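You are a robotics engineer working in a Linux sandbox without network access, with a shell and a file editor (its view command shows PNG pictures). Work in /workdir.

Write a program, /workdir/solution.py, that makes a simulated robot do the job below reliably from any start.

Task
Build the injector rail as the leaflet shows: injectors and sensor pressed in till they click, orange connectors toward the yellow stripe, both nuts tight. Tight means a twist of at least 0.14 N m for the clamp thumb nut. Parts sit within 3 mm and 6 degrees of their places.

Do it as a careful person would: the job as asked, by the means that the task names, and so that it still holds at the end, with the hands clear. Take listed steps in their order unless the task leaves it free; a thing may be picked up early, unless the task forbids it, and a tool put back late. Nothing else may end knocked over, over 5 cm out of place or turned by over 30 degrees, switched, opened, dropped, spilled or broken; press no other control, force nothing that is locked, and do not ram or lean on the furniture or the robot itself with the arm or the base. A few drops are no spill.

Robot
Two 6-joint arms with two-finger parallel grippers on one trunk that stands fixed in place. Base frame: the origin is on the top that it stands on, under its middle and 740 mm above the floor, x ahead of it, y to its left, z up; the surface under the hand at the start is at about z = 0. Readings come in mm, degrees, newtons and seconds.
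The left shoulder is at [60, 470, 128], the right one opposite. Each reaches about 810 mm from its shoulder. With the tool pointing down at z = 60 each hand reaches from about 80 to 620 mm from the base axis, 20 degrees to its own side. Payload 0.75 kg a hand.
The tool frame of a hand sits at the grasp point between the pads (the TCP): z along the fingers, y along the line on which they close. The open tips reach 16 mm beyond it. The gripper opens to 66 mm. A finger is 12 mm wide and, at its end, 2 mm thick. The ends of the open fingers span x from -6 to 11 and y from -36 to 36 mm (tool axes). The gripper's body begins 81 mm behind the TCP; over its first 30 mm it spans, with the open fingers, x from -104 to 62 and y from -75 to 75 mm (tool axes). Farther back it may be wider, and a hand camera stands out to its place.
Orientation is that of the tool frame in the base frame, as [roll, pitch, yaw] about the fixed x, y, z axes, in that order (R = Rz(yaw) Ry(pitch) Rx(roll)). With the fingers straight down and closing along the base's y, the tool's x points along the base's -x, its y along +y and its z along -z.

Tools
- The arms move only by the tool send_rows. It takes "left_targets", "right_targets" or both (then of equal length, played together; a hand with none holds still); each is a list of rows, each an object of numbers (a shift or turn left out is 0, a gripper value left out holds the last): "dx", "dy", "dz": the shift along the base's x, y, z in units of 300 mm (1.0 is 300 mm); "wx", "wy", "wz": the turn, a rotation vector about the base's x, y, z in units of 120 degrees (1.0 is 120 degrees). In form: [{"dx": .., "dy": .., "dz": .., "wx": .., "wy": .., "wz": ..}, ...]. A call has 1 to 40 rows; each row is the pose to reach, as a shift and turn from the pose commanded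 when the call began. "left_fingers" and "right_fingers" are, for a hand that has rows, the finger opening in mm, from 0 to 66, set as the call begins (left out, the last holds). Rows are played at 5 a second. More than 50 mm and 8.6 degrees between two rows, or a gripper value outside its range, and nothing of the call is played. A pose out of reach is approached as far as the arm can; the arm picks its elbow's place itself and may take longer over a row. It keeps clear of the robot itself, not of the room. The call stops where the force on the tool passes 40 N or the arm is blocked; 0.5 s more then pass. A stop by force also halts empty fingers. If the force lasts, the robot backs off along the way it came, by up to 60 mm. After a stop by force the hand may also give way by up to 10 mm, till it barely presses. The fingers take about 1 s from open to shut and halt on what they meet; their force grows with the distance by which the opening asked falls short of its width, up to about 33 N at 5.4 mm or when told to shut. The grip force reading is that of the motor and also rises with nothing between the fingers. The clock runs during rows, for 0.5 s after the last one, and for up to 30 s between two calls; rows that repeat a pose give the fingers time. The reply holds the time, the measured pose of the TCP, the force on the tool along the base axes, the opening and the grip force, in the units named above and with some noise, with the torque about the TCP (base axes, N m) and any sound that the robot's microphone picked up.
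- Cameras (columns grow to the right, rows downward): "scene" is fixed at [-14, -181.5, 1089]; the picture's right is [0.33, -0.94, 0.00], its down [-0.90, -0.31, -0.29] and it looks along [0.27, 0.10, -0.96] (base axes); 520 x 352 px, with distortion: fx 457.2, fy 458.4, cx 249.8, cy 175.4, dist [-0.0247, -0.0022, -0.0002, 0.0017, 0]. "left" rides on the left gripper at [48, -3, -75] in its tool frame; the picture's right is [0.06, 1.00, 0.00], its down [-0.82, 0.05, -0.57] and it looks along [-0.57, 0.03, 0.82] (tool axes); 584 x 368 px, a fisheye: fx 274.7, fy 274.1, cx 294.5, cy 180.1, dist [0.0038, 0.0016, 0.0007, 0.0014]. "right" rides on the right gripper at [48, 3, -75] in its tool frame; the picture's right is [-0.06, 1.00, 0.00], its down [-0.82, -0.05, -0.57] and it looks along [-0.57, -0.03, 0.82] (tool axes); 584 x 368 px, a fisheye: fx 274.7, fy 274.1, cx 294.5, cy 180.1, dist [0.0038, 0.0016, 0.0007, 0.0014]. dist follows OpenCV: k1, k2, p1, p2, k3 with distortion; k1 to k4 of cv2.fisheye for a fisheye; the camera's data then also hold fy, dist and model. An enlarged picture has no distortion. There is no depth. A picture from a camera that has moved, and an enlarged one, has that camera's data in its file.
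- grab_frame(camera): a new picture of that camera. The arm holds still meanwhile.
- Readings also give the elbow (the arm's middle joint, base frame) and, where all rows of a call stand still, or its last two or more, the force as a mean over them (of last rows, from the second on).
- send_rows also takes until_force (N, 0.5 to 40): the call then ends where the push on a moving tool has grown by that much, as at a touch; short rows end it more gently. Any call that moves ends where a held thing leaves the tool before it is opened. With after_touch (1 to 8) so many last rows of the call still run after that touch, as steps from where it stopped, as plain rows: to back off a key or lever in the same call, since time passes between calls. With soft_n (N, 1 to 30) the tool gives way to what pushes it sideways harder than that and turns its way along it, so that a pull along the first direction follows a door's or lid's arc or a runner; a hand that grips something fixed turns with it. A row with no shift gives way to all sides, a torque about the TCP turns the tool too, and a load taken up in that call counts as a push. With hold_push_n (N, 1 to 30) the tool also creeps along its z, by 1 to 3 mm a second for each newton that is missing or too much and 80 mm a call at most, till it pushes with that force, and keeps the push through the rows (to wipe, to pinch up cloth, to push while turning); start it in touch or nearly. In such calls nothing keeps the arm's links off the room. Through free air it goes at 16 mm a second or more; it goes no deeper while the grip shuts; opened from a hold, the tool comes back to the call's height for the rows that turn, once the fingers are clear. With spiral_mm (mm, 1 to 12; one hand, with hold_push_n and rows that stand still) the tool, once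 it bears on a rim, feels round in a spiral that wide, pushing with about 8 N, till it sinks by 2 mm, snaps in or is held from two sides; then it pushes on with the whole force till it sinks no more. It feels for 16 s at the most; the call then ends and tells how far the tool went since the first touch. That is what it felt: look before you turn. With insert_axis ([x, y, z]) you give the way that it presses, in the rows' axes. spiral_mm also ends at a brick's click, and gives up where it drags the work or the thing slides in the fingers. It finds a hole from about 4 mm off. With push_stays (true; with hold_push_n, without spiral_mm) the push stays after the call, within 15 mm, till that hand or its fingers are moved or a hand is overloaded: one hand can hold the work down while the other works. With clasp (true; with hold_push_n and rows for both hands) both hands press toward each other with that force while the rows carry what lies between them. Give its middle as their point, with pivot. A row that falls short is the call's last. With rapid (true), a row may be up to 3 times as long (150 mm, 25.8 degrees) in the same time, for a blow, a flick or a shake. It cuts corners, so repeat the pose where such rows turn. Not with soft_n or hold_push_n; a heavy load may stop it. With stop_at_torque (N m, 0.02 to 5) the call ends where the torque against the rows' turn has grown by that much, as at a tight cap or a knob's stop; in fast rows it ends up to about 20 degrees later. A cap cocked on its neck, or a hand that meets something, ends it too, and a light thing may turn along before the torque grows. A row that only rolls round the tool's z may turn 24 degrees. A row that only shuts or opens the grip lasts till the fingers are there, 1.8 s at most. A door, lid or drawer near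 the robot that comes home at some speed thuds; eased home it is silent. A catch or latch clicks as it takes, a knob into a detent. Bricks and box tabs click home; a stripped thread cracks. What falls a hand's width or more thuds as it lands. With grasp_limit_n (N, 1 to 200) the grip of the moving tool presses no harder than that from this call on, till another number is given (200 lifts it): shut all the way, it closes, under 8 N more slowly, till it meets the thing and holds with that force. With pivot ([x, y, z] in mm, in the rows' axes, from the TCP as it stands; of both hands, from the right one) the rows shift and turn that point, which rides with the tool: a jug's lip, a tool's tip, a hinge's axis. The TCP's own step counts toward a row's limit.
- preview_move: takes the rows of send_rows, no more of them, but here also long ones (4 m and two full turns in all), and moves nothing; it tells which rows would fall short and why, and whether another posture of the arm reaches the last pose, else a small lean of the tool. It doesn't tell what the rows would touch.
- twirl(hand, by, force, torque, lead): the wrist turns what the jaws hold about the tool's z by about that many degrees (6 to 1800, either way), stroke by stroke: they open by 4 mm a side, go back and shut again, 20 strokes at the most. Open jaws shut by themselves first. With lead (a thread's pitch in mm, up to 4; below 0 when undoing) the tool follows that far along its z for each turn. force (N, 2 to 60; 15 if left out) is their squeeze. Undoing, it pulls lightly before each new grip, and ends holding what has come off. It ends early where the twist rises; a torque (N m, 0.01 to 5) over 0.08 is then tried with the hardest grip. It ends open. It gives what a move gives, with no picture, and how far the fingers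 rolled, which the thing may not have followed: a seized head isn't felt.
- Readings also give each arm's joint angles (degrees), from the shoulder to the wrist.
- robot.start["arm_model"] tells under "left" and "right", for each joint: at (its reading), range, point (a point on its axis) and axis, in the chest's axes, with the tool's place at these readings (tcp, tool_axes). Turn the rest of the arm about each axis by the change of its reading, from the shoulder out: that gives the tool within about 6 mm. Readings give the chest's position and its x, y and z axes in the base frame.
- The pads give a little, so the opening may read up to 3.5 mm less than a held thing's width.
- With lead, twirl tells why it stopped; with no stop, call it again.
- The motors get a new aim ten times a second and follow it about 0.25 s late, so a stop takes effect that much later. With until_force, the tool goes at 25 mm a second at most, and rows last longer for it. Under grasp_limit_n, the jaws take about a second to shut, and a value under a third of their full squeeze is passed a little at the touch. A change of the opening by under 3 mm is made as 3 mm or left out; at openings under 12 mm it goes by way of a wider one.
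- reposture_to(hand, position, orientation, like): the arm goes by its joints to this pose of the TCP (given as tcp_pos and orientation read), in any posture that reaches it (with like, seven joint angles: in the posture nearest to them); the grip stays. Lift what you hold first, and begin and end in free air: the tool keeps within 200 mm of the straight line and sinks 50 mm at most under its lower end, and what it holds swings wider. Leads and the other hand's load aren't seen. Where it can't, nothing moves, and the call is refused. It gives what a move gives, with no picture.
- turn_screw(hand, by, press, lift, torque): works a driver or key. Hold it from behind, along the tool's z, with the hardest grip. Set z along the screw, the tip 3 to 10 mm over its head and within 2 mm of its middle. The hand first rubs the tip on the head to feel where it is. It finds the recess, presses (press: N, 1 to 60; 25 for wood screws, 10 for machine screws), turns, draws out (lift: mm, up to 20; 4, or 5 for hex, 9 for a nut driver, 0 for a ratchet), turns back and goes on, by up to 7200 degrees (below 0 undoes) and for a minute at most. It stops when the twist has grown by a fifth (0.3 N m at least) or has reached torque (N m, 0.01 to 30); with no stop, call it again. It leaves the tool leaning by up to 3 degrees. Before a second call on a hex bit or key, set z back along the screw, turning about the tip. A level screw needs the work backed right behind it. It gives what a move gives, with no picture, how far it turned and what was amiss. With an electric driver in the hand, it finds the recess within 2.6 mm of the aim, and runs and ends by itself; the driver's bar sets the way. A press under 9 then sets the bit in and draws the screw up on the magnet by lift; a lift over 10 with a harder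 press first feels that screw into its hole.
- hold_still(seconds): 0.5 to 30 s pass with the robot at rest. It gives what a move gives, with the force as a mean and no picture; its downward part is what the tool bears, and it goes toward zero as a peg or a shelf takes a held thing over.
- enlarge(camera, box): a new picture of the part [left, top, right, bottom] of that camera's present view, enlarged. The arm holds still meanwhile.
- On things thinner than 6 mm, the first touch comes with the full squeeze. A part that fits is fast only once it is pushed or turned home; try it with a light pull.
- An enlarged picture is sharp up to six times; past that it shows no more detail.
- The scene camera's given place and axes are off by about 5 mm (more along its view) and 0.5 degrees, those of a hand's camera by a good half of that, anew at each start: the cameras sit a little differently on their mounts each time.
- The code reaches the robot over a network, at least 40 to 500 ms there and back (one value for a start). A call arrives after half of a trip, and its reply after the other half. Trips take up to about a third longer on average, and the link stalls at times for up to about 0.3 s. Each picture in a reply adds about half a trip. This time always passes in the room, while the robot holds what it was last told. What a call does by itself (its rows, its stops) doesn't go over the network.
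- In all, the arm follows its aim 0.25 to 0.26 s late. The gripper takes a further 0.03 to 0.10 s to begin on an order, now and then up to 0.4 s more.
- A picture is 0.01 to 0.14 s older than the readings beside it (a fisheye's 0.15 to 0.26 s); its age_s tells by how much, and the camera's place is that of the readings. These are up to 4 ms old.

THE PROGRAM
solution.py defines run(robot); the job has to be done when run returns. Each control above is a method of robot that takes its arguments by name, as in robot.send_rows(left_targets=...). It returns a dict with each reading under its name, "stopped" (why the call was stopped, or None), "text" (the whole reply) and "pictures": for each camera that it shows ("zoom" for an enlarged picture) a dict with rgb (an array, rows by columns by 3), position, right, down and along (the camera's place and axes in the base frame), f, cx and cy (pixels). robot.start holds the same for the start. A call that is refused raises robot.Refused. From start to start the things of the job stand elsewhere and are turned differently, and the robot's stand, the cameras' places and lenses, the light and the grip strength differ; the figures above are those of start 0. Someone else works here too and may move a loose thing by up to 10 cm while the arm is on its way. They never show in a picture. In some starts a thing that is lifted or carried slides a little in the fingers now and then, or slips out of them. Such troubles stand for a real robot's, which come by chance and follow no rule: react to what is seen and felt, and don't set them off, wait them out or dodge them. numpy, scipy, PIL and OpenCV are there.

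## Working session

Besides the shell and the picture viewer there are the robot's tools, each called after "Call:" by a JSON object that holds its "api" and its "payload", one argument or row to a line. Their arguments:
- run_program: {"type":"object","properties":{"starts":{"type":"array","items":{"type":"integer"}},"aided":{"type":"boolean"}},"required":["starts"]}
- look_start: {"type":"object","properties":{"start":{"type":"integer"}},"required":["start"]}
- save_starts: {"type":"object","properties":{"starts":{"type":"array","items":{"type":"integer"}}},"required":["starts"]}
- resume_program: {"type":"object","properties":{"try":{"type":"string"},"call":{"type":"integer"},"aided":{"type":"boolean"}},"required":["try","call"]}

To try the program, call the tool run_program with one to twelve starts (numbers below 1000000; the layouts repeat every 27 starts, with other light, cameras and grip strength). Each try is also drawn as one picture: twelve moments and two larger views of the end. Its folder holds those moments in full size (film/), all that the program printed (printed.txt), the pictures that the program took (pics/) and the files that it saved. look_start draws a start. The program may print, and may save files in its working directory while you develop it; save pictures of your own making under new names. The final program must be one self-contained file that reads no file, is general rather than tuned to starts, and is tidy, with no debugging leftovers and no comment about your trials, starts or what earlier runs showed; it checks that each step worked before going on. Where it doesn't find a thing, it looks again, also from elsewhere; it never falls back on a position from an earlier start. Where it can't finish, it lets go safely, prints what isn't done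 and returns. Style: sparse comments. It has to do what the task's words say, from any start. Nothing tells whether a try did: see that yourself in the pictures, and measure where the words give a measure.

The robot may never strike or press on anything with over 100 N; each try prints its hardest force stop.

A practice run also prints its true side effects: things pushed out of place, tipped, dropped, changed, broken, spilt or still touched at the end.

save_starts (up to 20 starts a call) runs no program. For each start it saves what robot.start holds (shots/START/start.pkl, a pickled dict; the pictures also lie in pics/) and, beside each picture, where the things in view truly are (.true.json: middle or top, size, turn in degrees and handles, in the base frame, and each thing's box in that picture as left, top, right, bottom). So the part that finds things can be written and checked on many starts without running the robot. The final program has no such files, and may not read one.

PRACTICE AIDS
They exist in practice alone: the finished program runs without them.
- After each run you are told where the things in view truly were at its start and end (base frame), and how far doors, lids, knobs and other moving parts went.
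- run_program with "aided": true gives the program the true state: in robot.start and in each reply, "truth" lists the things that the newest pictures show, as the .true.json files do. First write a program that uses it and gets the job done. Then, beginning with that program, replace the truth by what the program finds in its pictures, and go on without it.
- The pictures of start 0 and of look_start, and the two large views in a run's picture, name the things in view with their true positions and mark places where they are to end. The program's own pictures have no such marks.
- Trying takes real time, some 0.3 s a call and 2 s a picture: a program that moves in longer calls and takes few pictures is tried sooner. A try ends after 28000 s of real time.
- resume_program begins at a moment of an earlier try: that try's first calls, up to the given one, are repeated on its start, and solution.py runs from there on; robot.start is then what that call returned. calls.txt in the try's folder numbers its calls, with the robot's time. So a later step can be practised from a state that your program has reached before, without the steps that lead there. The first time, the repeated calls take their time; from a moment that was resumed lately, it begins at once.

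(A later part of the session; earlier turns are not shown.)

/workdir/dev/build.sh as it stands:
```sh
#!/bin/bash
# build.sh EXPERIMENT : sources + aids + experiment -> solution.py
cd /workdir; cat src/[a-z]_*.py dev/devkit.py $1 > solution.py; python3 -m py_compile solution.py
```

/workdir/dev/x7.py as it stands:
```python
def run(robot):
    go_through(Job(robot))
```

```bash
cd /workdir/runs; sed -n 262,300p 072_start131/out.txt | cut -c1-230; echo; sed -n 440,530p 072_start128/out.txt | cut -c1-200
```

```text
  t602 lower -2.0  F [ 0.   0.5 -3. ] open 7.7 25.5 
  t602 dipped [ 0.76  0.78 -7.97  0.96 -0.03 -0.07] F [ 0.   0.5 -3. ] open 7.7 25.5 
  t604 down [  1.45  -3.08 -19.86  -0.37  -0.4   -0.01] F [-0.3 -2.5 -1.6] open 7.7 25.6 
STOOD 
  #120 rail 0.73 371 [ 0.1  -0.44 -0.26 -0.14  0.41  0.02] black 0.9 red 0.8 brass 1.0 green 0.0 yellow 1.0 orange 0.7 lit green 0.3
  #121 set injector 0.99 186 [ 0.2  -0.01 -0.74 -0.06  0.05 -4.14] black 1.0 orange 1.0 brass 1.0
   stands [-19.87  -0.28  14.77] [-0.  0.  1.] 115.86444455298123
  t629 gripped [ 0.21  0.45  0.67  0.03  0.04 -0.08] F [-0.8  2.   0.4] open 7.7 33.2 
  #122 rail 0.72 425 [-0.76  0.61 -0.16 -0.07  0.14  0.02] black 0.7 red 0.8 brass 0.9 green 0.2 yellow 1.0 orange 0.8 lit green 0.4
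  #123 set injector 0.93 121 [ 0.62 -0.05 -0.57 -0.36  0.15 -0.01] black 1.0 orange 0.8 brass 1.0
   askew -0.0 
  t635 push 32 [-0.82  0.22 -0.01  0.02  0.    0.1 ] F [-0.3  4.6  0.6] open 7.7 32.7 
  t638 push 38 [-1.03  0.54 -1.52  0.16 -0.01  0.3 ] F [-1.7  5.4 -4.8] open 7.7 33.1 heard: snap
  #124 rail 0.74 495 [-1.02  1.21 -0.35 -0.19  0.32  0.2 ] black 0.9 red 0.9 brass 0.9 green 0.2 yellow 1.0 orange 0.7 lit green 0.4
  #125 set injector 1.00 188 [ 0.27 -0.13 -0.2   0.13  0.13  0.34] black 1.0 orange 1.0 brass 1.0
PRESSED  snap [-20.15   0.09  13.28] [-0.  0.  1.] -179.65479394410386  
SAVED step06 642.4 cpu 84
  #126 whole rail 0.90 371 [-0.68  1.42 -0.33 -0.12  0.49  0.31] black 1.0 red 1.0 lit 1.0 brass 1.0 green 0.5 yellow 1.0 orange 1.0 lit green 0.6
===== injector 2
  #127 set seal 0.94 55 [-0.28  0.47 -0.02  0.01 -0.    0.  ] green 1.0 lit green 0.9
  #128 set seal 0.98 48 [ 0.07  0.93 -0.05  0.02 -0.01  0.  ] green 1.0 lit green 1.0
plan injector relay left 17.1 [239.3  408.06  10.05] [-51.29  -8.03 148.21  33.08  51.92  17.57] [ 0.26  0.34 -0.91] -> [451.82 361.    11.  ] [-27.    17.66 112.13  34.41  51.4   40.07] [ 0.26  0.34 -0.9 ]
     flat 0.50 propped 0.81 [ 0.21  1.37 -3.83  0.83 -2.35 -0.35]
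  #129 injector 0.81 100 [-1.51  0.84 -1.94  0.44 -1.35 -0.49] black 0.5 orange 1.0 brass 1.0
  STOP stopped in row 4 (left hand): the force on the tool passed its limit at 40 N (the readings are from after the stop); the commanded pose is now the measured one [ 0.1  0.3 -5.7] [-0.18, -0.01, -0.11]
TROUBLE Stopped('the left arm was stopped: stopped in row 4 (left hand): the force on the tool passed its limit at 40 N (the readings are from after the stop); the commanded pose is now the measured one')
  #130 whole rail 0.87 383 [ 0.24 -0.91  0.32 -0.38  0.83 -0.08] black 1.0 red 1.0 lit 1.0 brass 1.0 green 0.3 yellow 0.9 orange 1.0 lit green 0.6
===== injector 2
  #131 set seal 0.96 57 [-0.76  0.05 -0.03  0.    0.    0.  ] green 1.0 lit green 1.0
  #132 set seal 0.98 59 [-0.24  0.47 -0.03  0.   -0.01  0.  ] green 1.0 lit green 1.0
plan injector relay left 20.2 [237.71 408.93   7.95] [-51.91  -7.62 148.64  33.63  51.72  16.86] [ 0.26  0.34 -0.9 ] -> [431.41 362.82  11.  ] [-24.63  10.   124.03  35.75  35.21  67.31] [ 0.38  0.17 -0.91]
     flat 0.69 propped 0.89 [ 0.02  0.5  -1.6   1.   -1.01 -0.17]
  #133 injector 0.89 101 [-0.66 -0.24  0.09  0.1  -1.15  1.14] black 0.8 orange 1.0 brass 0.9
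     flat 0.65 propped 0.91 [ 0.15  0.61 -1.46  1.87 -1.33 -0.18]
  #134 injector 0.91 96 [-0.07  0.02  0.27  0.85  0.53  0.31] black 0.8 orange 0.9 brass 1.0
  t726 at [-0.37  0.11 -0.24 -0.02 -0.14  0.34] F [ 0.9 -2.9 -1.4] open 14.7 0.1 stops so far: 1, the hardest at 40 N
  t728 gripped [-0.18 -0.1  -0.33 -0.03 -0.05 -0.02] F [ 0.7 -2.7 -0.4] open 8.6 23.7 stops so far: 1, the hardest at 40 N
     firm 0.52 slid 0.89 [-0.39  0.02  1.89 -0.01 -0.12  0.07]
  #135 hold 0.89 102 [ 0.55  0.31 -1.83 -0.1   0.02 -0.09] black 0.9 orange 1.0 brass 0.8

      touch 1.40 0.18 1.00 [ -0.7 -11.   12.7]
  LEVEL right sensor 0.3639329157300679 seen -0.0 [143.21  -5.32  10.37]
     flat 0.81 propped 0.89 [ 0.02  0.03 -0.88  1.43  0.82  0.07]
  #179 sensor 0.81 210 [-0.06  0.28 -0.32 -0.41 -0.24  0.02] black 1.0 blue 0.8 brass 0.7
  t1146 at [ 0.09  0.88 -0.03  0.92  0.37  0.06] F [ 1.1 11.3  0.7] open 31.7 0.0 
  t1149 gripped [-0.2   0.79 -0.13  0.93  0.17  0.15] F [ 1.  15.6  3.5] open 19.4 19.0 
     firm 0.82 slid 0.85 [ 0.01  0.04  0.73 -0.06 -0.95  0.2 ]
  #180 hold 0.82 212 [ 0.14 -0.34 -0.61  0.04 -0.01 -0.13] black 1.0 blue 0.6 brass 0.9
  #181 rail 0.85 142 [ 0.58  0.44  0.08 -0.02  0.08  0.11] brass 0.9 black 0.8 orange 0.9 green 0.0 red 1.0
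     firm 0.51 slid 0.75 [-0.55 -0.06  1.62 -0.04 -2.47  0.16]
  #182 hold 0.75 217 [ 1.49  0.77 -0.32  1.36 -2.07 -0.  ] black 0.5 blue 0.7 brass 1.0
  #183 rail 0.76 362 [ 0.03 -0.57  0.14 -0.04  0.02 -0.15] brass 0.9 lit 1.0 black 0.6 orange 0.8 yellow 1.0 green 0.3 red 0.6
  t1164 align [ 2.22 -2.96  8.32 -0.15 -1.78  0.16] F [-0.6 -4.2 -2. ] open 19.4 18.8 
  #184 rail 0.72 312 [-0.22  1.04  0.18  0.36  0.01  0.12] brass 1.0 lit 1.0 black 0.5 green 0.3 yellow 1.0 orange 0.8 red 0.6
  t1173 align [-0.14 -0.87  0.15 -0.24  0.18 -0.07] F [-0.3 -0.1  0. ] open 19.4 19.2 
  #185 rail 0.71 313 [-0.5  -0.06 -0.27  0.15  0.1   0.05] brass 0.9 lit 1.0 black 0.6 green 0.2 yellow 1.0 orange 0.7 red 0.6
  t1181 align [-0.2   1.18  0.45  0.18 -0.02 -0.12] F [ 1.3 -2.2 -1.1] open 19.4 19.1 
  #186 rail 0.70 304 [-0.39  1.21  0.33  0.4   0.15  0.01] brass 0.9 lit 1.0 black 0.4 green 0.3 yellow 1.0 orange 0.8 red 0.6
  t1187 align [-0.17 -1.1  -0.79 -0.46 -0.08 -0.19] F [0.5 1.2 0.4] open 19.4 19.6 
  #187 rail 0.71 322 [-0.15 -0.33 -0.61 -0.04  0.14  0.03] brass 1.0 lit 0.9 black 0.5 green 0.2 yellow 1.0 orange 0.8 red 0.5
  t1190 align [-0.36  1.19  0.57 -0.01 -0.19 -0.  ] F [-2.1  0.1 -2.3] open 19.4 18.4 
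  #188 rail 0.71 312 [-0.37  0.14  0.3   0.09  0.2  -0.11] brass 0.8 lit 1.0 black 0.5 green 0.3 yellow 1.0 orange 0.9 red 0.5
  t1193 align [ 0.22 -0.41 -0.58 -0.57 -0.29  0.14] F [ 0.1  0.9 -2.2] open 19.4 19.4 
  t1197 lower 4.1  F [ 1.7  4.3 -1.7] open 19.4 19.0 
  t1198 lower 3.6  F [ 0.6 -1.8  4.4] open 19.4 19.1 
  t1198 dipped [ 1.01  0.72 -2.42 -1.2  -0.89  0.72] F [ 0.6 -1.8  4.4] open 19.4 19.1 
     firm 0.80 slid 0.73 [-0.13 -0.04  0.11 -0.05  0.62  0.16]
  #189 hold 0.80 217 [ 0.01 -0.02  0.04  0.07  0.06 -0.02] black 0.6 blue 0.8 brass 1.0
  #190 rail 0.74 346 [-0.36  0.6   0.35  0.09  0.09 -0.15] brass 0.9 lit 1.0 black 0.5 green 0.2 yellow 1.0 orange 0.8 red 0.6
  t1201 align [ 1.16 -3.25  8.92 -1.31  0.1  -0.  ] F [-0.9 -1.1 -3.7] open 19.4 19.6 
  #191 rail 0.72 307 [-0.56  0.29  0.62  0.33  0.15 -0.09] brass 0.8 lit 1.0 black 0.5 green 0.3 yellow 1.0 orange 0.8 red 0.6
  t1206 align [ 0.24 -0.24 -0.2  -0.71  0.58  0.22] F [-0.6  0.8  0. ] open 19.4 19.3 
  t1209 lower 2.9  F [ 1.9 -0.3  0.8] open 19.4 19.5 
  t1211 lower 2.6  F [ 1.5 -3.7  6.7] open 19.4 19.1 
  t1211 dipped [ 1.34  0.2  -3.44 -1.23  0.1   0.27] F [ 1.5 -3.7  6.7] open 19.4 19.1 
     firm 0.78 slid 0.76 [-0.04 -0.    0.06 -0.03  0.41  0.09]
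  #192 hold 0.78 218 [-0.03 -0.02 -0.    0.04  0.04 -0.01] black 0.6 blue 0.8 brass 1.0
  #193 rail 0.75 345 [-0.4  -0.28 -0.22  0.1  -0.01  0.13] brass 1.0 lit 1.0 black 0.6 green 0.1 yellow 1.0 orange 0.8 red 0.6
  t1213 align [-1.14  1.69 10.97 -0.31  0.15  0.  ] F [1.2 2.4 1.2] open 19.4 18.9 
  #194 rail 0.69 318 [0.2  0.26 0.08 0.12 0.12 0.06] brass 1.0 lit 1.0 black 0.4 green 0.1 yellow 1.0 orange 0.8 red 0.5
  t1216 align [-0.36 -0.5  -0.89 -0.02 -0.16  0.26] F [ 0.4 -0.6 -2.4] open 19.4 19.2 
  t1220 lower 5.7  F [-2.1  0.1  1.4] open 19.4 19.6 
  t1221 lower 5.4  F [-2.9 -5.6 12.6] open 19.4 19.1 
  t1221 dipped [-0.56 -0.35 -0.57 -0.47 -0.97  0.83] F [-2.9 -5.6 12.6] open 19.4 19.1 
     firm 0.79 slid 0.76 [-0.13 -0.04  0.07 -0.02  0.76  0.06]
  #195 hold 0.79 219 [-0.02 -0.04  0.04  0.01  0.02 -0.  ] black 0.6 blue 0.8 brass 1.0
  #196 rail 0.74 357 [ 0.18 -0.27  0.03 -0.02  0.05 -0.16] brass 0.9 lit 1.0 black 0.5 green 0.1 yellow 1.0 orange 0.9 red 0.6
  t1224 align [ 0.08 -1.65  8.83 -0.73  0.12 -0.16] F [-0.1  2.1  0. ] open 19.4 19.2 
  #197 rail 0.71 319 [0.   0.61 0.21 0.1  0.09 0.04] brass 0.8 lit 1.0 black 0.6 green 0.3 yellow 1.0 orange 0.8 red 0.5
  t1242 align [-0.25 -0.64 -0.    0.01 -0.48 -0.3 ] F [ 1.6 -0.3 -0.1] open 19.4 19.2 
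  #198 rail 0.71 326 [ 0.01  0.13  0.14 -0.01  0.14 -0.03] brass 1.0 lit 0.9 black 0.6 green 0.0 yellow 1.0 orange 0.8 red 0.6
  t1246 align [-0.38  0.6   0.38  0.31 -0.52 -0.06] F [ 1.   1.4 -1.6] open 19.4 19.5 
  t1249 lower 6.0  F [-0.9  2.5  2.1] open 19.4 18.8 
  t1251 lower 5.6  F [ 2.2 -3.   8.8] open 19.4 19.1 
  t1251 dipped [-0.99  2.24 -0.38 -0.27 -1.04  0.29] F [ 2.2 -3.   8.8] open 19.4 19.1 
     firm 0.78 slid 0.75 [-0.05  0.    0.01 -0.02  0.54  0.06]
  #199 hold 0.78 219 [-0.08 -0.03  0.02  0.02  0.03 -0.01] black 0.6 blue 0.8 brass 1.0
  #200 rail 0.74 342 [-0.05  0.36  0.14  0.16  0.03  0.07] brass 1.0 lit 1.0 black 0.5 green 0.1 yellow 1.0 orange 0.8 red 0.6
  t1254 align [-1.13 -1.23 12.11 -0.65 -0.09  0.13] F [-0.5 -1.  -2.2] open 19.4 19.4 
  #201 rail 0.72 317 [ 0.22 -0.13  0.26  0.01  0.12 -0.09] brass 0.9 lit 1.0 black 0.5 green 0.3 yellow 1.0 orange 0.9 red 0.5
  t1264 align [-0.15  0.63  0.18  0.17 -0.3   0.4 ] F [-0.6  1.8 -1.8] open 19.4 18.9 
  t1267 lower 3.9  F [-0.3  0.6  1.6] open 19.4 18.9 
  t1269 lower 3.0  F [ 1.  -2.7  5.6] open 19.4 19.2 
  t1269 dipped [ 1.45  0.41 -2.97 -0.72 -0.95  1.26] F [ 1.  -2.7  5.6] open 19.4 19.2 
TROUBLE Trouble('the sensor does not enter its port')
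      touch 0.70 -0.28 0.63 [-0.9  5.8 10.3]
      touch 1.05 -0.98 0.89 [-1.3 -8.1 10.1]
  t1289 laid [ 4.04 -0.73 -3.57 -0.15 -2.6  -0.02] F [-0.9 16.8  4.6] open 19.4 18.5 
  #202 whole rail 0.99 424 [ 0.04  0.23  0.87  0.08 -0.09  0.19] brass 0.9 lit 1.0 black 1.0 orange 1.0 yellow 1.0 red 1.0
  #203 set sensor 0.03 128 [ 0.01 -0.19  0.07  0.18 -0.   -0.  ] black 0.1 blue 0.0 brass 0.0
===== sensor 1
  #205 sensor 0.97 144 [-0.89 -0.87 -0.02  0.02  0.01  8.04] black 1.0 blue 1.0 brass 0.9
FOUND sensor [151.15  -6.96  10.38] [-0.49  0.87  0.  ]
plan sensor direct right 0.7 [151.15  -6.96  10.38] [ 84.49  43.97  64.27 -10.46  87.38 -35.59] [ 0.17 -0.3  -0.94] -> [ 269.26 -172.18   34.02] [  25.5     9.55  146.45  106.07   60.36 -158.02] [ 0. 
  #206 sensor 0.92 193 [ 0.11  0.1  -0.19 -0.12 -0.07  0.24] black 1.0 blue 0.9 brass 0.9
      touch 0.70 0.26 0.36 [ 0.4  5.5 11.2]
      touch 1.05 0.25 0.70 [-0.7 -6.6  9.4]
  LEVEL right sensor 0.4006594509521726 seen -0.2 [151.26  -6.87  10.19]
     flat 0.72 propped 0.94 [ 0.04  0.   -1.3   0.01  0.   -0.07]
  #207 sensor 0.94 237 [-0.15 -0.2  -1.62  0.28  0.16 -0.12] black 1.0 blue 1.0 brass 0.9
  t1328 at [ 0.47 -0.09 -0.64 -0.28  0.03 -0.45] F [ 1.1 10.6  0.4] open 32.0 0.0 
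  t1330 gripped [ 0.47  0.01 -0.24 -0.28  0.03 -0.45] F [ 0.  -3.4  0.6] open 19.4 18.8 
     firm 0.84 slid 0.86 [-0.2  -0.03 -0.7  -0.01 -0.22  0.07]
  #208 hold 0.84 238 [-0.18  0.39  0.36  0.   -0.   -0.04] black 1.0 blue 1.0 brass 0.7
  #209 rail 0.86 169 [-0.14  0.6   0.52  0.06 -0.11 -0.15] brass 1.0 black 0.6 orange 0.9 yellow 1.0 green 0.5 red 0.9
     firm 0.74 slid 0.73 [-0.05 -0.    0.15 -0.01 -0.39  0.06]
  #210 hold 0.74 238 [-0.01  0.01 -0.02  0.01  0.04 -0.01] black 0.8 blue 0.7 brass 0.7
  #211 rail 0.90 295 [ 0.    0.33  0.07  0.17 -0.08 -0.11] lit 1.0 black 0.6 green 1.0 yellow 1.0 orange 0.7 red 0.9
  t1346 align [-1.1  -3.3  10.67 -0.41  1.27  0.14] F [-1.2 -0.9 -1.5] open 19.4 18.9 
  #212 rail 0.92 237 [-0.76  0.68  0.    0.26  0.06 -0.14] lit 1.0 orange 0.8 green 0.5 yellow 0.9 red 1.0
  t1353 align [ 0.76 -0.68  0.09  0.37  0.54  0.28] F [-1.6 -1.2 -1.5] open 19.4 18.7 
```

```bash
cd /workdir/runs; grep -l -i "crack" 0[5-7]*/out.txt 0[5-7]*/printed.txt 2>/dev/null | head; grep -h -o "heard: [a-z ,]*" 07*/out.txt 067*/out.txt 066*/out.txt | sort | uniq -c; grep -h "twist" 072*/out.txt | head -40; ls 072_start131; cat 072_start131/printed.txt | head
```

```text
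    173 heard: snap
      3 heard: snap 
  twist [ 0.    0.06 -0.12  0.01]
  twist [ 0.    0.05 -0.02  0.11  0.12  0.16  0.2   0.17  0.28  0.3 ]
  twist [0.   0.22 0.27 0.36]
  twist [0.   0.14 0.2  0.24 0.24 0.26 0.33]
  twist [0.   0.12 0.23 0.26 0.25]
  twist [0.   0.26 0.3 ]
  twist [ 0.    0.12  0.12  0.05 -0.01]
  twist [0.   0.29 0.32]
  twist [0.   0.3  0.41]
  twist [0.   0.19 0.23 0.26 0.29]
  twist [ 0.    0.18  0.19  0.12 -0.12]
  twist [0.   0.17 0.33 0.32]
  twist [0.   0.34 0.4 ]
  twist [0.   0.25 0.25 0.17 0.12]
  twist [0.   0.19 0.26 0.27]
  twist [0.   0.15 0.21 0.25 0.27]
  twist [ 0.    0.21  0.2   0.2   0.11 -0.04]
  twist [ 0.    0.18  0.14 -0.02]
  twist [0.   0.06 0.02 0.13 0.12 0.16 0.19 0.24 0.27]
  twist [0.   0.16 0.23 0.27 0.33]
  twist [0.   0.13 0.14 0.25 0.25 0.27]
  twist [0.   0.16 0.21 0.26 0.28]
  twist [0.   0.12 0.14 0.19 0.17 0.11 0.13 0.07 0.05]
  twist [0.   0.22 0.29]
  twist [ 0.    0.12 -0.01  0.02  0.09  0.14  0.16  0.21  0.31]
  twist [0.   0.37 0.35]
  twist [0.   0.15 0.21 0.22 0.3 ]
  twist [0.   0.31 0.34]
  twist [0.   0.19 0.23 0.29]
  twist [0.   0.3  0.29]
calls.txt
dbg
film
film.png
out.txt
pics
printed.txt
solution.py
step00.pkl
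step01.pkl
step02.pkl
step03.pkl
step04.pkl
step05.pkl
step06.pkl
step07.pkl
step08.pkl
step09.pkl
step10.pkl
step11.pkl
step12.pkl
```

View /workdir/runs/072_start131/film.png

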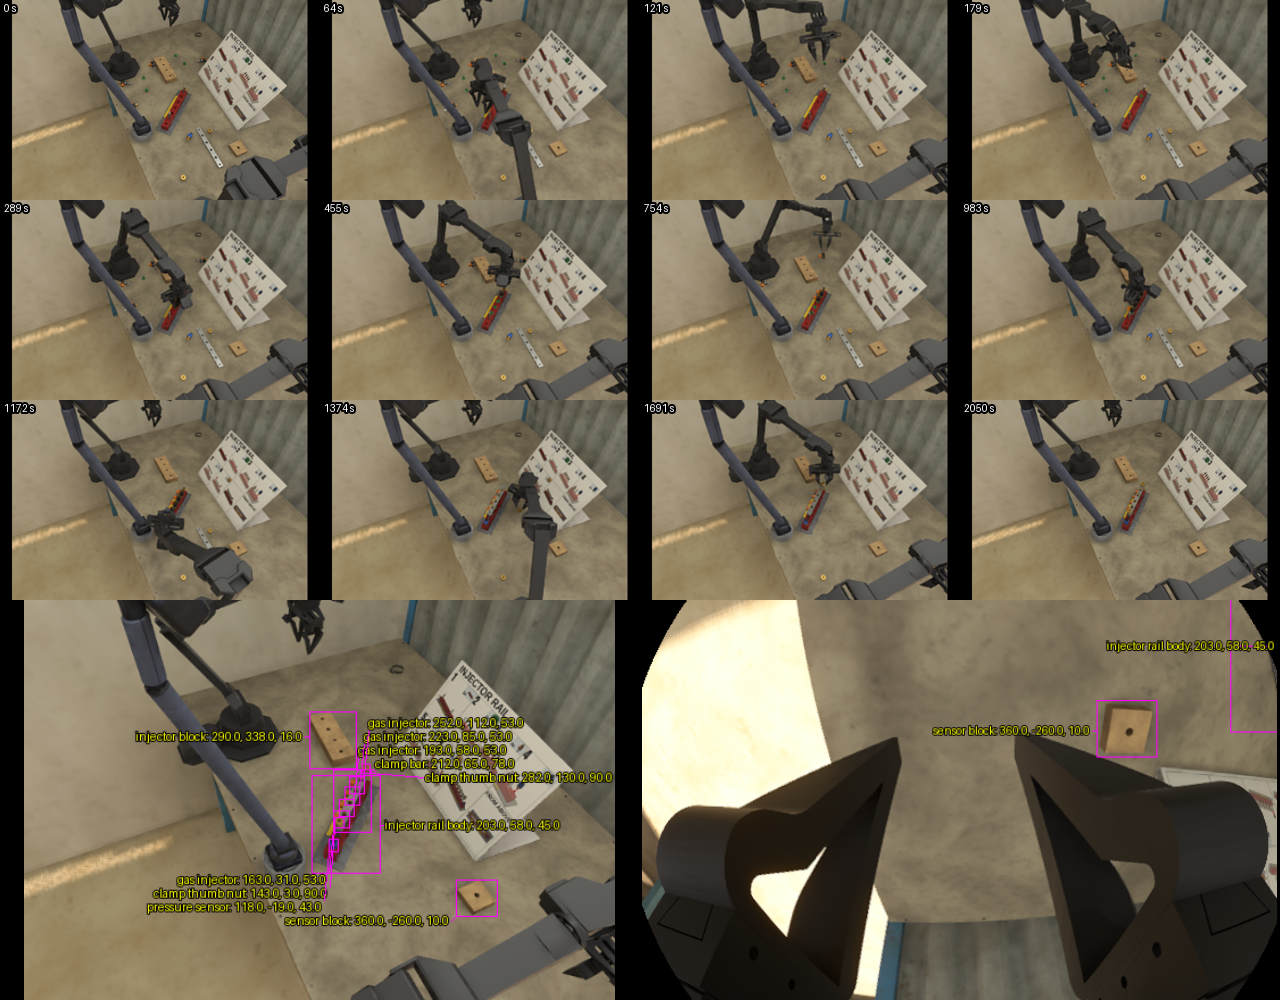

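```bash
cd /workdir; rm -rf src_072; cp -r src src_072; bash dev/build.sh dev/x7.py
```

```text
(no output)
```

Call:
{"api": "run_program", "payload": {
  "starts": [132,133,134,135,136,137,138,139,140,141,142,144]
}}

```text
start 132: the program ran to its end; ended at 1810 s after 892 calls; force stops 0; side effects: none; picture: runs/073_start132/film.png
truly, at the start (base frame, mm): injector rail body middle [286.0, -59.0, 45.0], turned -91.0 degrees; injector seal middle [188.0, 78.0, 6.0], turned 162.0 degrees; injector seal middle [281.0, 435.0, 6.0], turned 104.0 degrees; injector seal middle [134.0, 243.0, 6.0], turned 88.0 degrees; injector seal middle [200.0, 316.0, 6.0], turned -87.0 degrees; clamp bar middle [99.0, -214.0, 4.0], turned 59.0 degrees; gas injector middle [163.0, -32.0, 10.0], turned -173.0 degrees; gas injector middle [172.0, 159.0, 10.0], turned -41.0 degrees; gas injector middle [410.0, 121.0, 10.0], turned -173.0 degrees; gas injector middle [388.0, -147.0, 10.0], turned -110.0 degrees; clamp thumb nut middle [375.0, -246.0, 8.0], turned 24.0 degrees; clamp thumb nut middle [288.0, -311.0, 8.0], turned 157.0 degrees; pressure sensor middle [530.0, -355.0, 11.0], turned -131.0 degrees; injector block middle [315.0, 250.0, 16.0], turned -90.0 degrees; sensor block middle [360.0, -360.0, 10.0], turned -90.0 degrees; leaflet middle [590.0, 16.0, 133.0], turned -101.0 degrees
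truly, at the end (base frame, mm): injector rail body middle [283.0, -60.0, 45.0], turned -91.0 degrees; injector seal middle [284.0, 12.0, 35.0], turned -12.0 degrees; injector seal middle [284.0, -28.0, 35.0], turned 102.0 degrees; injector seal middle [283.0, -108.0, 35.0], turned 61.0 degrees; clamp bar middle [283.0, -48.0, 78.0], turned 89.0 degrees; gas injector middle [277.0, -28.0, 53.0], turned -90.0 degrees; gas injector middle [276.0, -107.0, 53.0], turned -91.0 degrees; gas injector middle [277.0, 13.0, 53.0], turned -91.0 degrees; gas injector middle [276.0, -67.0, 53.0], turned -92.0 degrees; clamp thumb nut middle [285.0, 46.0, 90.0], turned 61.0 degrees; clamp thumb nut middle [282.0, -142.0, 90.0], turned -33.0 degrees; pressure sensor middle [282.0, -176.0, 43.0], turned -150.0 degrees; sensor block middle [360.0, -360.0, 10.0], turned -90.0 degrees; injector block middle [315.0, 250.0, 16.0], turned -90.0 degrees

start 133: the program ran to its end; ended at 2383 s after 1104 calls; force stops 0; side effects: none; picture: runs/073_start133/film.png
truly, at the start (base frame, mm): injector rail body middle [302.0, -60.0, 45.0], turned -91.0 degrees; injector seal middle [124.0, 290.0, 6.0], turned -22.0 degrees; injector seal middle [233.0, -85.0, 6.0], turned 12.0 degrees; injector seal middle [406.0, 47.0, 6.0], turned -93.0 degrees; injector seal middle [244.0, 142.0, 6.0], turned 107.0 degrees; clamp bar middle [252.0, -354.0, 4.0], turned -82.0 degrees; gas injector middle [418.0, 346.0, 10.0], turned 158.0 degrees; gas injector middle [141.0, 135.0, 10.0], turned 179.0 degrees; gas injector middle [120.0, 1.0, 10.0], turned -4.0 degrees; gas injector middle [443.0, 195.0, 10.0], turned 70.0 degrees; clamp thumb nut middle [416.0, -140.0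, 8.0], turned 117.0 degrees; clamp thumb nut middle [170.0, -388.0, 8.0], turned -168.0 degrees; pressure sensor middle [408.0, -200.0, 11.0], turned 83.0 degrees; injector block middle [315.0, 250.0, 16.0], turned -90.0 degrees; leaflet middle [594.0, -92.0, 133.0], turned -93.0 degrees; sensor block middle [360.0, -360.0, 10.0], turned -90.0 degrees
truly, at the end (base frame, mm): injector rail body middle [296.0, -58.0, 45.0], turned -90.0 degrees; injector seal middle [296.0, -105.0, 35.0], turned -87.0 degrees; injector seal middle [296.0, -26.0, 35.0], turned 64.0 degrees; injector seal middle [296.0, 15.0, 35.0], turned -58.0 degrees; clamp bar middle [296.0, -46.0, 78.0], turned 90.0 degrees; gas injector middle [289.0, 14.0, 53.0], turned -89.0 degrees; gas injector middle [289.0, -66.0, 53.0], turned -90.0 degrees; gas injector middle [289.0, -26.0, 53.0], turned -89.0 degrees; gas injector middle [289.0, -105.0, 53.0], turned -90.0 degrees; clamp thumb nut middle [296.0, 49.0, 90.0], turned -107.0 degrees; clamp thumb nut middle [297.0, -139.0, 90.0], turned -3.0 degrees; pressure sensor middle [297.0, -173.0, 43.0], turned -102.0 degrees; sensor block middle [360.0, -360.0, 10.0], turned -90.0 degrees; injector block middle [315.0, 250.0, 16.0], turned -90.0 degrees

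start 134: the program ran to its end; ended at 2133 s after 1070 calls; force stops 0; side effects: none; picture: runs/073_start134/film.png
truly, at the start (base frame, mm): injector rail body middle [372.0, -108.0, 45.0], turned -95.0 degrees; injector seal middle [244.0, 113.0, 6.0], turned 108.0 degrees; injector seal middle [215.0, -71.0, 6.0], turned -164.0 degrees; injector seal middle [165.0, 270.0, 6.0], turned 88.0 degrees; injector seal middle [445.0, 309.0, 6.0], turned -91.0 degrees; clamp bar middle [243.0, -339.0, 4.0], turned -93.0 degrees; gas injector middle [187.0, -5.0, 10.0], turned 55.0 degrees; gas injector middle [465.0, 139.0, 10.0], turned 130.0 degrees; gas injector middle [181.0, 340.0, 10.0], turned 168.0 degrees; gas injector middle [395.0, 137.0, 10.0], turned 91.0 degrees; clamp thumb nut middle [274.0, -80.0, 8.0], turned -119.0 degrees; clamp thumb nut middle [313.0, -348.0, 8.0], turned 59.0 degrees; pressure sensor middle [262.0, -402.0, 15.0], turned -34.0 degrees; injector block middle [315.0, 200.0, 16.0], turned -90.0 degrees; leaflet middle [567.0, -136.0, 133.0], turned -86.0 degrees; sensor block middle [360.0, -410.0, 10.0], turned -90.0 degrees
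truly, at the end (base frame, mm): injector rail body middle [365.0, -109.0, 45.0], turned -93.0 degrees; injector seal middle [367.0, -77.0, 35.0], turned 173.0 degrees; injector seal middle [369.0, -37.0, 35.0], turned -52.0 degrees; injector seal middle [362.0, -156.0, 35.0], turned 151.0 degrees; clamp bar middle [367.0, -97.0, 78.0], turned -93.0 degrees; gas injector middle [362.0, -36.0, 53.0], turned -94.0 degrees; gas injector middle [360.0, -76.0, 53.0], turned -93.0 degrees; gas injector middle [355.0, -156.0, 53.0], turned -92.0 degrees; gas injector middle [358.0, -116.0, 53.0], turned -93.0 degrees; clamp thumb nut middle [371.0, -3.0, 90.0], turned -95.0 degrees; clamp thumb nut middle [360.0, -190.0, 90.0], turned -128.0 degrees; pressure sensor middle [359.0, -224.0, 43.0], turned -88.0 degrees; sensor block middle [360.0, -410.0, 10.0], turned -90.0 degrees; injector block middle [315.0, 200.0, 16.0], turned -90.0 degrees

start 135: the program ran to its end; ended at 1681 s after 845 calls; force stops 0; side effects: none; picture: runs/073_start135/film.png
truly, at the start (base frame, mm): injector rail body middle [257.0, -194.0, 45.0], turned 92.0 degrees; injector seal middle [207.0, 30.0, 6.0], turned -76.0 degrees; injector seal middle [339.0, -23.0, 6.0], turned -82.0 degrees; injector seal middle [405.0, 183.0, 6.0], turned 69.0 degrees; injector seal middle [408.0, 8.0, 6.0], turned 157.0 degrees; clamp bar middle [84.0, -213.0, 4.0], turned -101.0 degrees; gas injector middle [350.0, 335.0, 10.0], turned 118.0 degrees; gas injector middle [433.0, 104.0, 10.0], turned -169.0 degrees; gas injector middle [191.0, 107.0, 10.0], turned 22.0 degrees; gas injector middle [394.0, -219.0, 10.0], turned -1.0 degrees; clamp thumb nut middle [278.0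, -454.0, 8.0], turned 25.0 degrees; clamp thumb nut middle [305.0, -559.0, 8.0], turned -45.0 degrees; pressure sensor middle [413.0, -363.0, 11.0], turned -56.0 degrees; injector block middle [315.0, 150.0, 16.0], turned -90.0 degrees; leaflet middle [595.0, -192.0, 133.0], turned -78.0 degrees; sensor block middle [360.0, -460.0, 10.0], turned -90.0 degrees
truly, at the end (base frame, mm): injector rail body middle [254.0, -195.0, 45.0], turned 91.0 degrees; injector seal middle [255.0, -227.0, 35.0], turned -25.0 degrees; injector seal middle [256.0, -268.0, 35.0], turned 112.0 degrees; injector seal middle [253.0, -148.0, 35.0], turned -71.0 degrees; injector seal middle [254.0, -188.0, 35.0], turned -77.0 degrees; clamp bar middle [254.0, -208.0, 78.0], turned -89.0 degrees; gas injector middle [261.0, -187.0, 53.0], turned 91.0 degrees; gas injector middle [260.0, -147.0, 53.0], turned 91.0 degrees; gas injector middle [262.0, -227.0, 53.0], turned 92.0 degrees; gas injector middle [263.0, -267.0, 53.0], turned 92.0 degrees; clamp thumb nut middle [252.0, -114.0, 90.0], turned -120.0 degrees; clamp thumb nut middle [257.0, -302.0, 90.0], turned 2.0 degrees; pressure sensor middle [251.0, -80.0, 43.0], turned 124.0 degrees; sensor block middle [360.0, -460.0, 10.0], turned -90.0 degrees; injector block middle [315.0, 150.0, 16.0], turned -90.0 degrees

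start 136: the program ran to its end; ended at 1809 s after 963 calls; force stops 0; side effects: none; picture: runs/073_start136/film.png
truly, at the start (base frame, mm): injector rail body middle [280.0, -42.0, 45.0], turned -90.0 degrees; injector seal middle [196.0, 108.0, 6.0], turned 35.0 degrees; injector seal middle [420.0, 138.0, 6.0], turned 160.0 degrees; injector seal middle [153.0, 8.0, 6.0], turned -69.0 degrees; injector seal middle [176.0, -195.0, 6.0], turned -110.0 degrees; clamp bar middle [452.0, -276.0, 4.0], turned -3.0 degrees; gas injector middle [348.0, 419.0, 10.0], turned 73.0 degrees; gas injector middle [377.0, -21.0, 10.0], turned -122.0 degrees; gas injector middle [236.0, 436.0, 10.0], turned 176.0 degrees; gas injector middle [132.0, 284.0, 10.0], turned 82.0 degrees; clamp thumb nut middle [173.0, -147.0, 8.0], turned 59.0 degrees; clamp thumb nut middle [395.0, -110.0, 8.0], turned -50.0 degrees; pressure sensor middle [273.0, -317.0, 11.0], turned -49.0 degrees; injector block middle [315.0, 250.0, 16.0], turned -90.0 degrees; leaflet middle [582.0, -22.0, 133.0], turned -93.0 degrees; sensor block middle [360.0, -360.0, 10.0], turned -90.0 degrees
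truly, at the end (base frame, mm): injector rail body middle [272.0, -44.0, 45.0], turned -91.0 degrees; injector seal middle [272.0, -51.0, 35.0], turned 88.0 degrees; injector seal middle [271.0, -91.0, 35.0], turned -152.0 degrees; injector seal middle [273.0, 28.0, 35.0], turned 33.0 degrees; injector seal middle [272.0, -11.0, 35.0], turned -127.0 degrees; clamp bar middle [272.0, -32.0, 78.0], turned 89.0 degrees; gas injector middle [265.0, -51.0, 53.0], turned -91.0 degrees; gas injector middle [265.0, -91.0, 53.0], turned -91.0 degrees; gas injector middle [266.0, -11.0, 53.0], turned -92.0 degrees; gas injector middle [266.0, 29.0, 53.0], turned -91.0 degrees; clamp thumb nut middle [274.0, 63.0, 90.0], turned 16.0 degrees; clamp thumb nut middle [271.0, -125.0, 90.0], turned -18.0 degrees; pressure sensor middle [271.0, -159.0, 43.0], turned -156.0 degrees; sensor block middle [360.0, -360.0, 10.0], turned -90.0 degrees; injector block middle [315.0, 250.0, 16.0], turned -90.0 degrees

start 137: the program ran to its end; ended at 2172 s after 1033 calls; force stops 0; side effects: none; picture: runs/073_start137/film.png
truly, at the start (base frame, mm): injector rail body middle [227.0, -264.0, 45.0], turned -83.0 degrees; injector seal middle [225.0, -77.0, 6.0], turned 169.0 degrees; injector seal middle [200.0, 197.0, 6.0], turned -4.0 degrees; injector seal middle [136.0, 140.0, 6.0], turned -96.0 degrees; injector seal middle [320.0, -112.0, 6.0], turned -113.0 degrees; clamp bar middle [389.0, -289.0, 4.0], turned 81.0 degrees; gas injector middle [245.0, 321.0, 10.0], turned -1.0 degrees; gas injector middle [166.0, 74.0, 10.0], turned 118.0 degrees; gas injector middle [365.0, -12.0, 10.0], turned 159.0 degrees; gas injector middle [147.0,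 -43.0, 10.0], turned -142.0 degrees; clamp thumb nut middle [132.0, -152.0, 8.0], turned 159.0 degrees; clamp thumb nut middle [292.0, -554.0, 8.0], turned -152.0 degrees; pressure sensor middle [325.0, -242.0, 11.0], turned 83.0 degrees; injector block middle [315.0, 150.0, 16.0], turned -90.0 degrees; sensor block middle [360.0, -460.0, 10.0], turned -90.0 degrees; leaflet middle [574.0, -42.0, 133.0], turned -87.0 degrees
truly, at the end (base frame, mm): injector rail body middle [219.0, -268.0, 45.0], turned -84.0 degrees; injector seal middle [215.0, -236.0, 35.0], turned -122.0 degrees; injector seal middle [224.0, -315.0, 35.0], turned 120.0 degrees; injector seal middle [211.0, -196.0, 35.0], turned -85.0 degrees; clamp bar middle [217.0, -256.0, 78.0], turned 96.0 degrees; gas injector middle [217.0, -316.0, 53.0], turned -84.0 degrees; gas injector middle [213.0, -276.0, 53.0], turned -84.0 degrees; gas injector middle [208.0, -236.0, 53.0], turned -83.0 degrees; gas injector middle [204.0, -197.0, 53.0], turned -84.0 degrees; clamp thumb nut middle [207.0, -162.0, 90.0], turned 114.0 degrees; clamp thumb nut middle [228.0, -349.0, 90.0], turned -97.0 degrees; pressure sensor middle [232.0, -383.0, 43.0], turned -59.0 degrees; sensor block middle [360.0, -460.0, 10.0], turned -90.0 degrees; injector block middle [315.0, 150.0, 16.0], turned -90.0 degrees

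start 138: the program ran to its end; ended at 2296 s after 1024 calls; force stops 0; side effects: none; picture: runs/073_start138/film.png
truly, at the start (base frame, mm): injector rail body middle [280.0, 58.0, 45.0], turned -90.0 degrees; injector seal middle [427.0, 134.0, 6.0], turned -132.0 degrees; injector seal middle [164.0, 395.0, 6.0], turned 83.0 degrees; injector seal middle [181.0, 117.0, 6.0], turned 135.0 degrees; injector seal middle [358.0, 41.0, 6.0], turned 32.0 degrees; clamp bar middle [266.0, -278.0, 4.0], turned -98.0 degrees; gas injector middle [475.0, 321.0, 10.0], turned 62.0 degrees; gas injector middle [227.0, 280.0, 10.0], turned 1.0 degrees; gas injector middle [105.0, 149.0, 10.0], turned -106.0 degrees; gas injector middle [103.0, 25.0, 10.0], turned 30.0 degrees; clamp thumb nut middle [71.0, -224.0, 8.0], turned 18.0 degrees; clamp thumb nut middle [131.0, -255.0, 8.0], turned -159.0 degrees; pressure sensor middle [465.0, -235.0, 11.0], turned -101.0 degrees; injector block middle [315.0, 350.0, 16.0], turned -90.0 degrees; sensor block middle [360.0, -260.0, 10.0], turned -90.0 degrees; leaflet middle [587.0, 27.0, 133.0], turned -98.0 degrees
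truly, at the end (base frame, mm): injector rail body middle [274.0, 56.0, 45.0], turned -91.0 degrees; injector seal middle [274.0, 9.0, 35.0], turned 132.0 degrees; injector seal middle [274.0, 49.0, 35.0], turned -113.0 degrees; injector seal middle [275.0, 129.0, 35.0], turned 30.0 degrees; clamp bar middle [274.0, 69.0, 78.0], turned 89.0 degrees; gas injector middle [267.0, 9.0, 53.0], turned -91.0 degrees; gas injector middle [267.0, 49.0, 53.0], turned -91.0 degrees; gas injector middle [268.0, 129.0, 53.0], turned -91.0 degrees; gas injector middle [268.0, 89.0, 53.0], turned -91.0 degrees; clamp thumb nut middle [276.0, 163.0, 90.0], turned 115.0 degrees; clamp thumb nut middle [273.0, -25.0, 90.0], turned 3.0 degrees; pressure sensor middle [273.0, -59.0, 43.0], turned -85.0 degrees; injector block middle [315.0, 350.0, 16.0], turned -90.0 degrees; sensor block middle [360.0, -260.0, 10.0], turned -90.0 degrees

start 139: the program ran to its end; ended at 1741 s after 998 calls; force stops 0; side effects: none; picture: runs/073_start139/film.png
truly, at the start (base frame, mm): injector rail body middle [260.0, 49.0, 45.0], turned 18.0 degrees; injector seal middle [396.0, 424.0, 6.0], turned -167.0 degrees; injector seal middle [349.0, 169.0, 6.0], turned 44.0 degrees; injector seal middle [238.0, 261.0, 6.0], turned -125.0 degrees; injector seal middle [267.0, 205.0, 6.0], turned -165.0 degrees; clamp bar middle [147.0, -258.0, 4.0], turned -125.0 degrees; gas injector middle [262.0, 493.0, 10.0], turned 62.0 degrees; gas injector middle [400.0, 327.0, 10.0], turned 176.0 degrees; gas injector middle [185.0, 397.0, 10.0], turned 103.0 degrees; gas injector middle [380.0, 503.0, 10.0], turned -113.0 degrees; clamp thumb nut middle [286.0, -129.0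, 8.0], turned -21.0 degrees; clamp thumb nut middle [361.0, -347.0, 8.0], turned 131.0 degrees; pressure sensor middle [248.0, -75.0, 11.0], turned 16.0 degrees; injector block middle [315.0, 350.0, 16.0], turned -90.0 degrees; sensor block middle [360.0, -260.0, 10.0], turned -90.0 degrees; leaflet middle [583.0, 133.0, 133.0], turned -96.0 degrees
truly, at the end (base frame, mm): injector rail body middle [259.0, 51.0, 45.0], turned 22.0 degrees; injector seal middle [266.0, 54.0, 35.0], turned -103.0 degrees; injector seal middle [191.0, 24.0, 35.0], turned -142.0 degrees; injector seal middle [229.0, 39.0, 35.0], turned 31.0 degrees; injector seal middle [303.0, 69.0, 35.0], turned -144.0 degrees; clamp bar middle [247.0, 46.0, 78.0], turned 22.0 degrees; gas injector middle [306.0, 63.0, 53.0], turned 22.0 degrees; gas injector middle [194.0, 18.0, 53.0], turned 22.0 degrees; gas injector middle [232.0, 33.0, 53.0], turned 22.0 degrees; gas injector middle [268.0, 48.0, 53.0], turned 21.0 degrees; clamp thumb nut middle [160.0, 11.0, 90.0], turned -137.0 degrees; clamp thumb nut middle [335.0, 82.0, 90.0], turned 38.0 degrees; pressure sensor middle [366.0, 95.0, 43.0], turned -66.0 degrees; injector block middle [315.0, 350.0, 16.0], turned -90.0 degrees; sensor block middle [360.0, -260.0, 10.0], turned -90.0 degrees

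start 140: the program ran to its end; ended at 2296 s after 1059 calls; force stops 0; side effects: none; picture: runs/073_start140/film.png
truly, at the start (base frame, mm): injector rail body middle [224.0, -74.0, 45.0], turned -164.0 degrees; injector seal middle [271.0, 68.0, 6.0], turned 87.0 degrees; injector seal middle [39.0, 253.0, 6.0], turned 64.0 degrees; injector seal middle [218.0, 175.0, 6.0], turned -25.0 degrees; injector seal middle [259.0, 168.0, 6.0], turned 79.0 degrees; clamp bar middle [172.0, -287.0, 4.0], turned -134.0 degrees; gas injector middle [218.0, 272.0, 10.0], turned -17.0 degrees; gas injector middle [122.0, 302.0, 10.0], turned -24.0 degrees; gas injector middle [326.0, 83.0, 10.0], turned 172.0 degrees; gas injector middle [87.0, 187.0, 10.0], turned 122.0 degrees; clamp thumb nut middle [501.0, -265.0, 8.0], turned -139.0 degrees; clamp thumb nut middle [399.0, -221.0, 8.0], turned -12.0 degrees; pressure sensor middle [430.0, -13.0, 11.0], turned -9.0 degrees; injector block middle [315.0, 300.0, 16.0], turned -90.0 degrees; leaflet middle [596.0, 18.0, 133.0], turned -84.0 degrees; sensor block middle [360.0, -310.0, 10.0], turned -90.0 degrees
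truly, at the end (base frame, mm): injector rail body middle [224.0, -86.0, 45.0], turned -165.0 degrees; injector seal middle [294.0, -66.0, 35.0], turned -104.0 degrees; injector seal middle [217.0, -88.0, 35.0], turned 12.0 degrees; injector seal middle [256.0, -77.0, 35.0], turned -58.0 degrees; injector seal middle [179.0, -99.0, 35.0], turned 43.0 degrees; clamp bar middle [236.0, -82.0, 78.0], turned -164.0 degrees; gas injector middle [253.0, -70.0, 53.0], turned -164.0 degrees; gas injector middle [176.0, -92.0, 53.0], turned -165.0 degrees; gas injector middle [292.0, -60.0, 53.0], turned -163.0 degrees; gas injector middle [215.0, -81.0, 53.0], turned -164.0 degrees; clamp thumb nut middle [145.0, -107.0, 90.0], turned -119.0 degrees; clamp thumb nut middle [327.0, -57.0, 90.0], turned -30.0 degrees; pressure sensor middle [113.0, -116.0, 43.0], turned -150.0 degrees; injector block middle [315.0, 300.0, 16.0], turned -90.0 degrees; sensor block middle [360.0, -310.0, 10.0], turned -90.0 degrees

start 141: the program ran to its end; ended at 1896 s after 869 calls; force stops 0; side effects: none; picture: runs/073_start141/film.png
truly, at the start (base frame, mm): injector rail body middle [255.0, -209.0, 45.0], turned 77.0 degrees; injector seal middle [272.0, 6.0, 6.0], turned 51.0 degrees; injector seal middle [126.0, -66.0, 6.0], turned -98.0 degrees; injector seal middle [400.0, -14.0, 6.0], turned 156.0 degrees; injector seal middle [140.0, -3.0, 6.0], turned -114.0 degrees; clamp bar middle [103.0, -242.0, 4.0], turned 72.0 degrees; gas injector middle [47.0, 237.0, 10.0], turned -163.0 degrees; gas injector middle [240.0, 74.0, 10.0], turned -8.0 degrees; gas injector middle [173.0, 220.0, 10.0], turned 173.0 degrees; gas injector middle [416.0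, 227.0, 10.0], turned 10.0 degrees; clamp thumb nut middle [380.0, -104.0, 8.0], turned 106.0 degrees; clamp thumb nut middle [398.0, -200.0, 8.0], turned -53.0 degrees; pressure sensor middle [241.0, -545.0, 11.0], turned -6.0 degrees; injector block middle [315.0, 150.0, 16.0], turned -90.0 degrees; leaflet middle [588.0, -70.0, 133.0], turned -96.0 degrees; sensor block middle [360.0, -460.0, 10.0], turned -90.0 degrees
truly, at the end (base frame, mm): injector rail body middle [252.0, -210.0, 45.0], turned 76.0 degrees; injector seal middle [254.0, -202.0, 35.0], turned 137.0 degrees; injector seal middle [244.0, -241.0, 35.0], turned -101.0 degrees; injector seal middle [234.0, -280.0, 35.0], turned 75.0 degrees; injector seal middle [263.0, -164.0, 35.0], turned 18.0 degrees; clamp bar middle [248.0, -223.0, 78.0], turned 76.0 degrees; gas injector middle [270.0, -166.0, 53.0], turned 75.0 degrees; gas injector middle [241.0, -282.0, 53.0], turned 76.0 degrees; gas injector middle [260.0, -204.0, 53.0], turned 76.0 degrees; gas injector middle [250.0, -243.0, 53.0], turned 75.0 degrees; clamp thumb nut middle [226.0, -313.0, 90.0], turned 129.0 degrees; clamp thumb nut middle [272.0, -131.0, 90.0], turned 96.0 degrees; pressure sensor middle [280.0, -98.0, 43.0], turned 118.0 degrees; sensor block middle [360.0, -460.0, 10.0], turned -90.0 degrees; injector block middle [315.0, 150.0, 16.0], turned -90.0 degrees

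start 142: the program ran to its end; ended at 2031 s after 1057 calls; force stops 0; side effects: none; picture: runs/073_start142/film.png
truly, at the start (base frame, mm): injector rail body middle [259.0, 45.0, 45.0], turned -96.0 degrees; injector seal middle [399.0, 256.0, 6.0], turned 163.0 degrees; injector seal middle [464.0, 356.0, 6.0], turned 22.0 degrees; injector seal middle [463.0, 291.0, 6.0], turned -32.0 degrees; injector seal middle [193.0, 384.0, 6.0], turned -112.0 degrees; clamp bar middle [134.0, -289.0, 4.0], turned 130.0 degrees; gas injector middle [208.0, 479.0, 10.0], turned 69.0 degrees; gas injector middle [58.0, 328.0, 10.0], turned 52.0 degrees; gas injector middle [84.0, 208.0, 10.0], turned -162.0 degrees; gas injector middle [386.0, 49.0, 10.0], turned -53.0 degrees; clamp thumb nut middle [132.0, -40.0, 8.0], turned -110.0 degrees; clamp thumb nut middle [387.0, -173.0, 8.0], turned 28.0 degrees; pressure sensor middle [308.0, -163.0, 11.0], turned -81.0 degrees; leaflet middle [583.0, 23.0, 133.0], turned -78.0 degrees; sensor block middle [360.0, -260.0, 10.0], turned -90.0 degrees; injector block middle [315.0, 350.0, 16.0], turned -90.0 degrees
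truly, at the end (base frame, mm): injector rail body middle [256.0, 42.0, 45.0], turned -97.0 degrees; injector seal middle [251.0, -5.0, 35.0], turned -3.0 degrees; clamp bar middle [257.0, 54.0, 78.0], turned -97.0 degrees; gas injector middle [248.0, 36.0, 53.0], turned -97.0 degrees; gas injector middle [253.0, 76.0, 53.0], turned -98.0 degrees; gas injector middle [244.0, -4.0, 53.0], turned -97.0 degrees; gas injector middle [258.0, 115.0, 53.0], turned -97.0 degrees; clamp thumb nut middle [269.0, 148.0, 90.0], turned -25.0 degrees; clamp thumb nut middle [246.0, -39.0, 90.0], turned 133.0 degrees; pressure sensor middle [242.0, -72.0, 43.0], turned -160.0 degrees; injector block middle [315.0, 350.0, 16.0], turned -90.0 degrees; sensor block middle [360.0, -260.0, 10.0], turned -90.0 degrees

start 144: the program ran to its end; ended at 1878 s after 1010 calls; force stops 0; side effects: none; picture: runs/073_start144/film.png
truly, at the start (base frame, mm): injector rail body middle [273.0, -203.0, 45.0], turned -80.0 degrees; injector seal middle [403.0, -10.0, 6.0], turned 81.0 degrees; injector seal middle [162.0, -63.0, 6.0], turned 155.0 degrees; injector seal middle [173.0, 55.0, 6.0], turned 70.0 degrees; injector seal middle [155.0, -141.0, 6.0], turned 162.0 degrees; clamp bar middle [290.0, -547.0, 4.0], turned 1.0 degrees; gas injector middle [197.0, 231.0, 10.0], turned -161.0 degrees; gas injector middle [421.0, -78.0, 10.0], turned -175.0 degrees; gas injector middle [462.0, 170.0, 10.0], turned -142.0 degrees; gas injector middle [203.0, 317.0, 10.0], turned 94.0 degrees; clamp thumb nut middle [389.0, -168.0, 8.0], turned -31.0 degrees; clamp thumb nut middle [383.0, -319.0, 8.0], turned 133.0 degrees; pressure sensor middle [490.0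, -383.0, 11.0], turned -102.0 degrees; injector block middle [315.0, 150.0, 16.0], turned -90.0 degrees; leaflet middle [584.0, -124.0, 133.0], turned -94.0 degrees; sensor block middle [360.0, -460.0, 10.0], turned -90.0 degrees
truly, at the end (base frame, mm): injector rail body middle [269.0, -205.0, 45.0], turned -80.0 degrees; injector seal middle [270.0, -212.0, 35.0], turned -144.0 degrees; injector seal middle [277.0, -251.0, 35.0], turned 56.0 degrees; clamp bar middle [267.0, -193.0, 78.0], turned -81.0 degrees; gas injector middle [263.0, -213.0, 53.0], turned -80.0 degrees; gas injector middle [250.0, -134.0, 53.0], turned -80.0 degrees; gas injector middle [270.0, -253.0, 53.0], turned -81.0 degrees; gas injector middle [257.0, -174.0, 53.0], turned -80.0 degrees; clamp thumb nut middle [283.0, -285.0, 90.0], turned -120.0 degrees; clamp thumb nut middle [252.0, -100.0, 90.0], turned 64.0 degrees; pressure sensor middle [288.0, -319.0, 43.0], turned -102.0 degrees; sensor block middle [360.0, -460.0, 10.0], turned -90.0 degrees; injector block middle [315.0, 150.0, 16.0], turned -90.0 degrees
```

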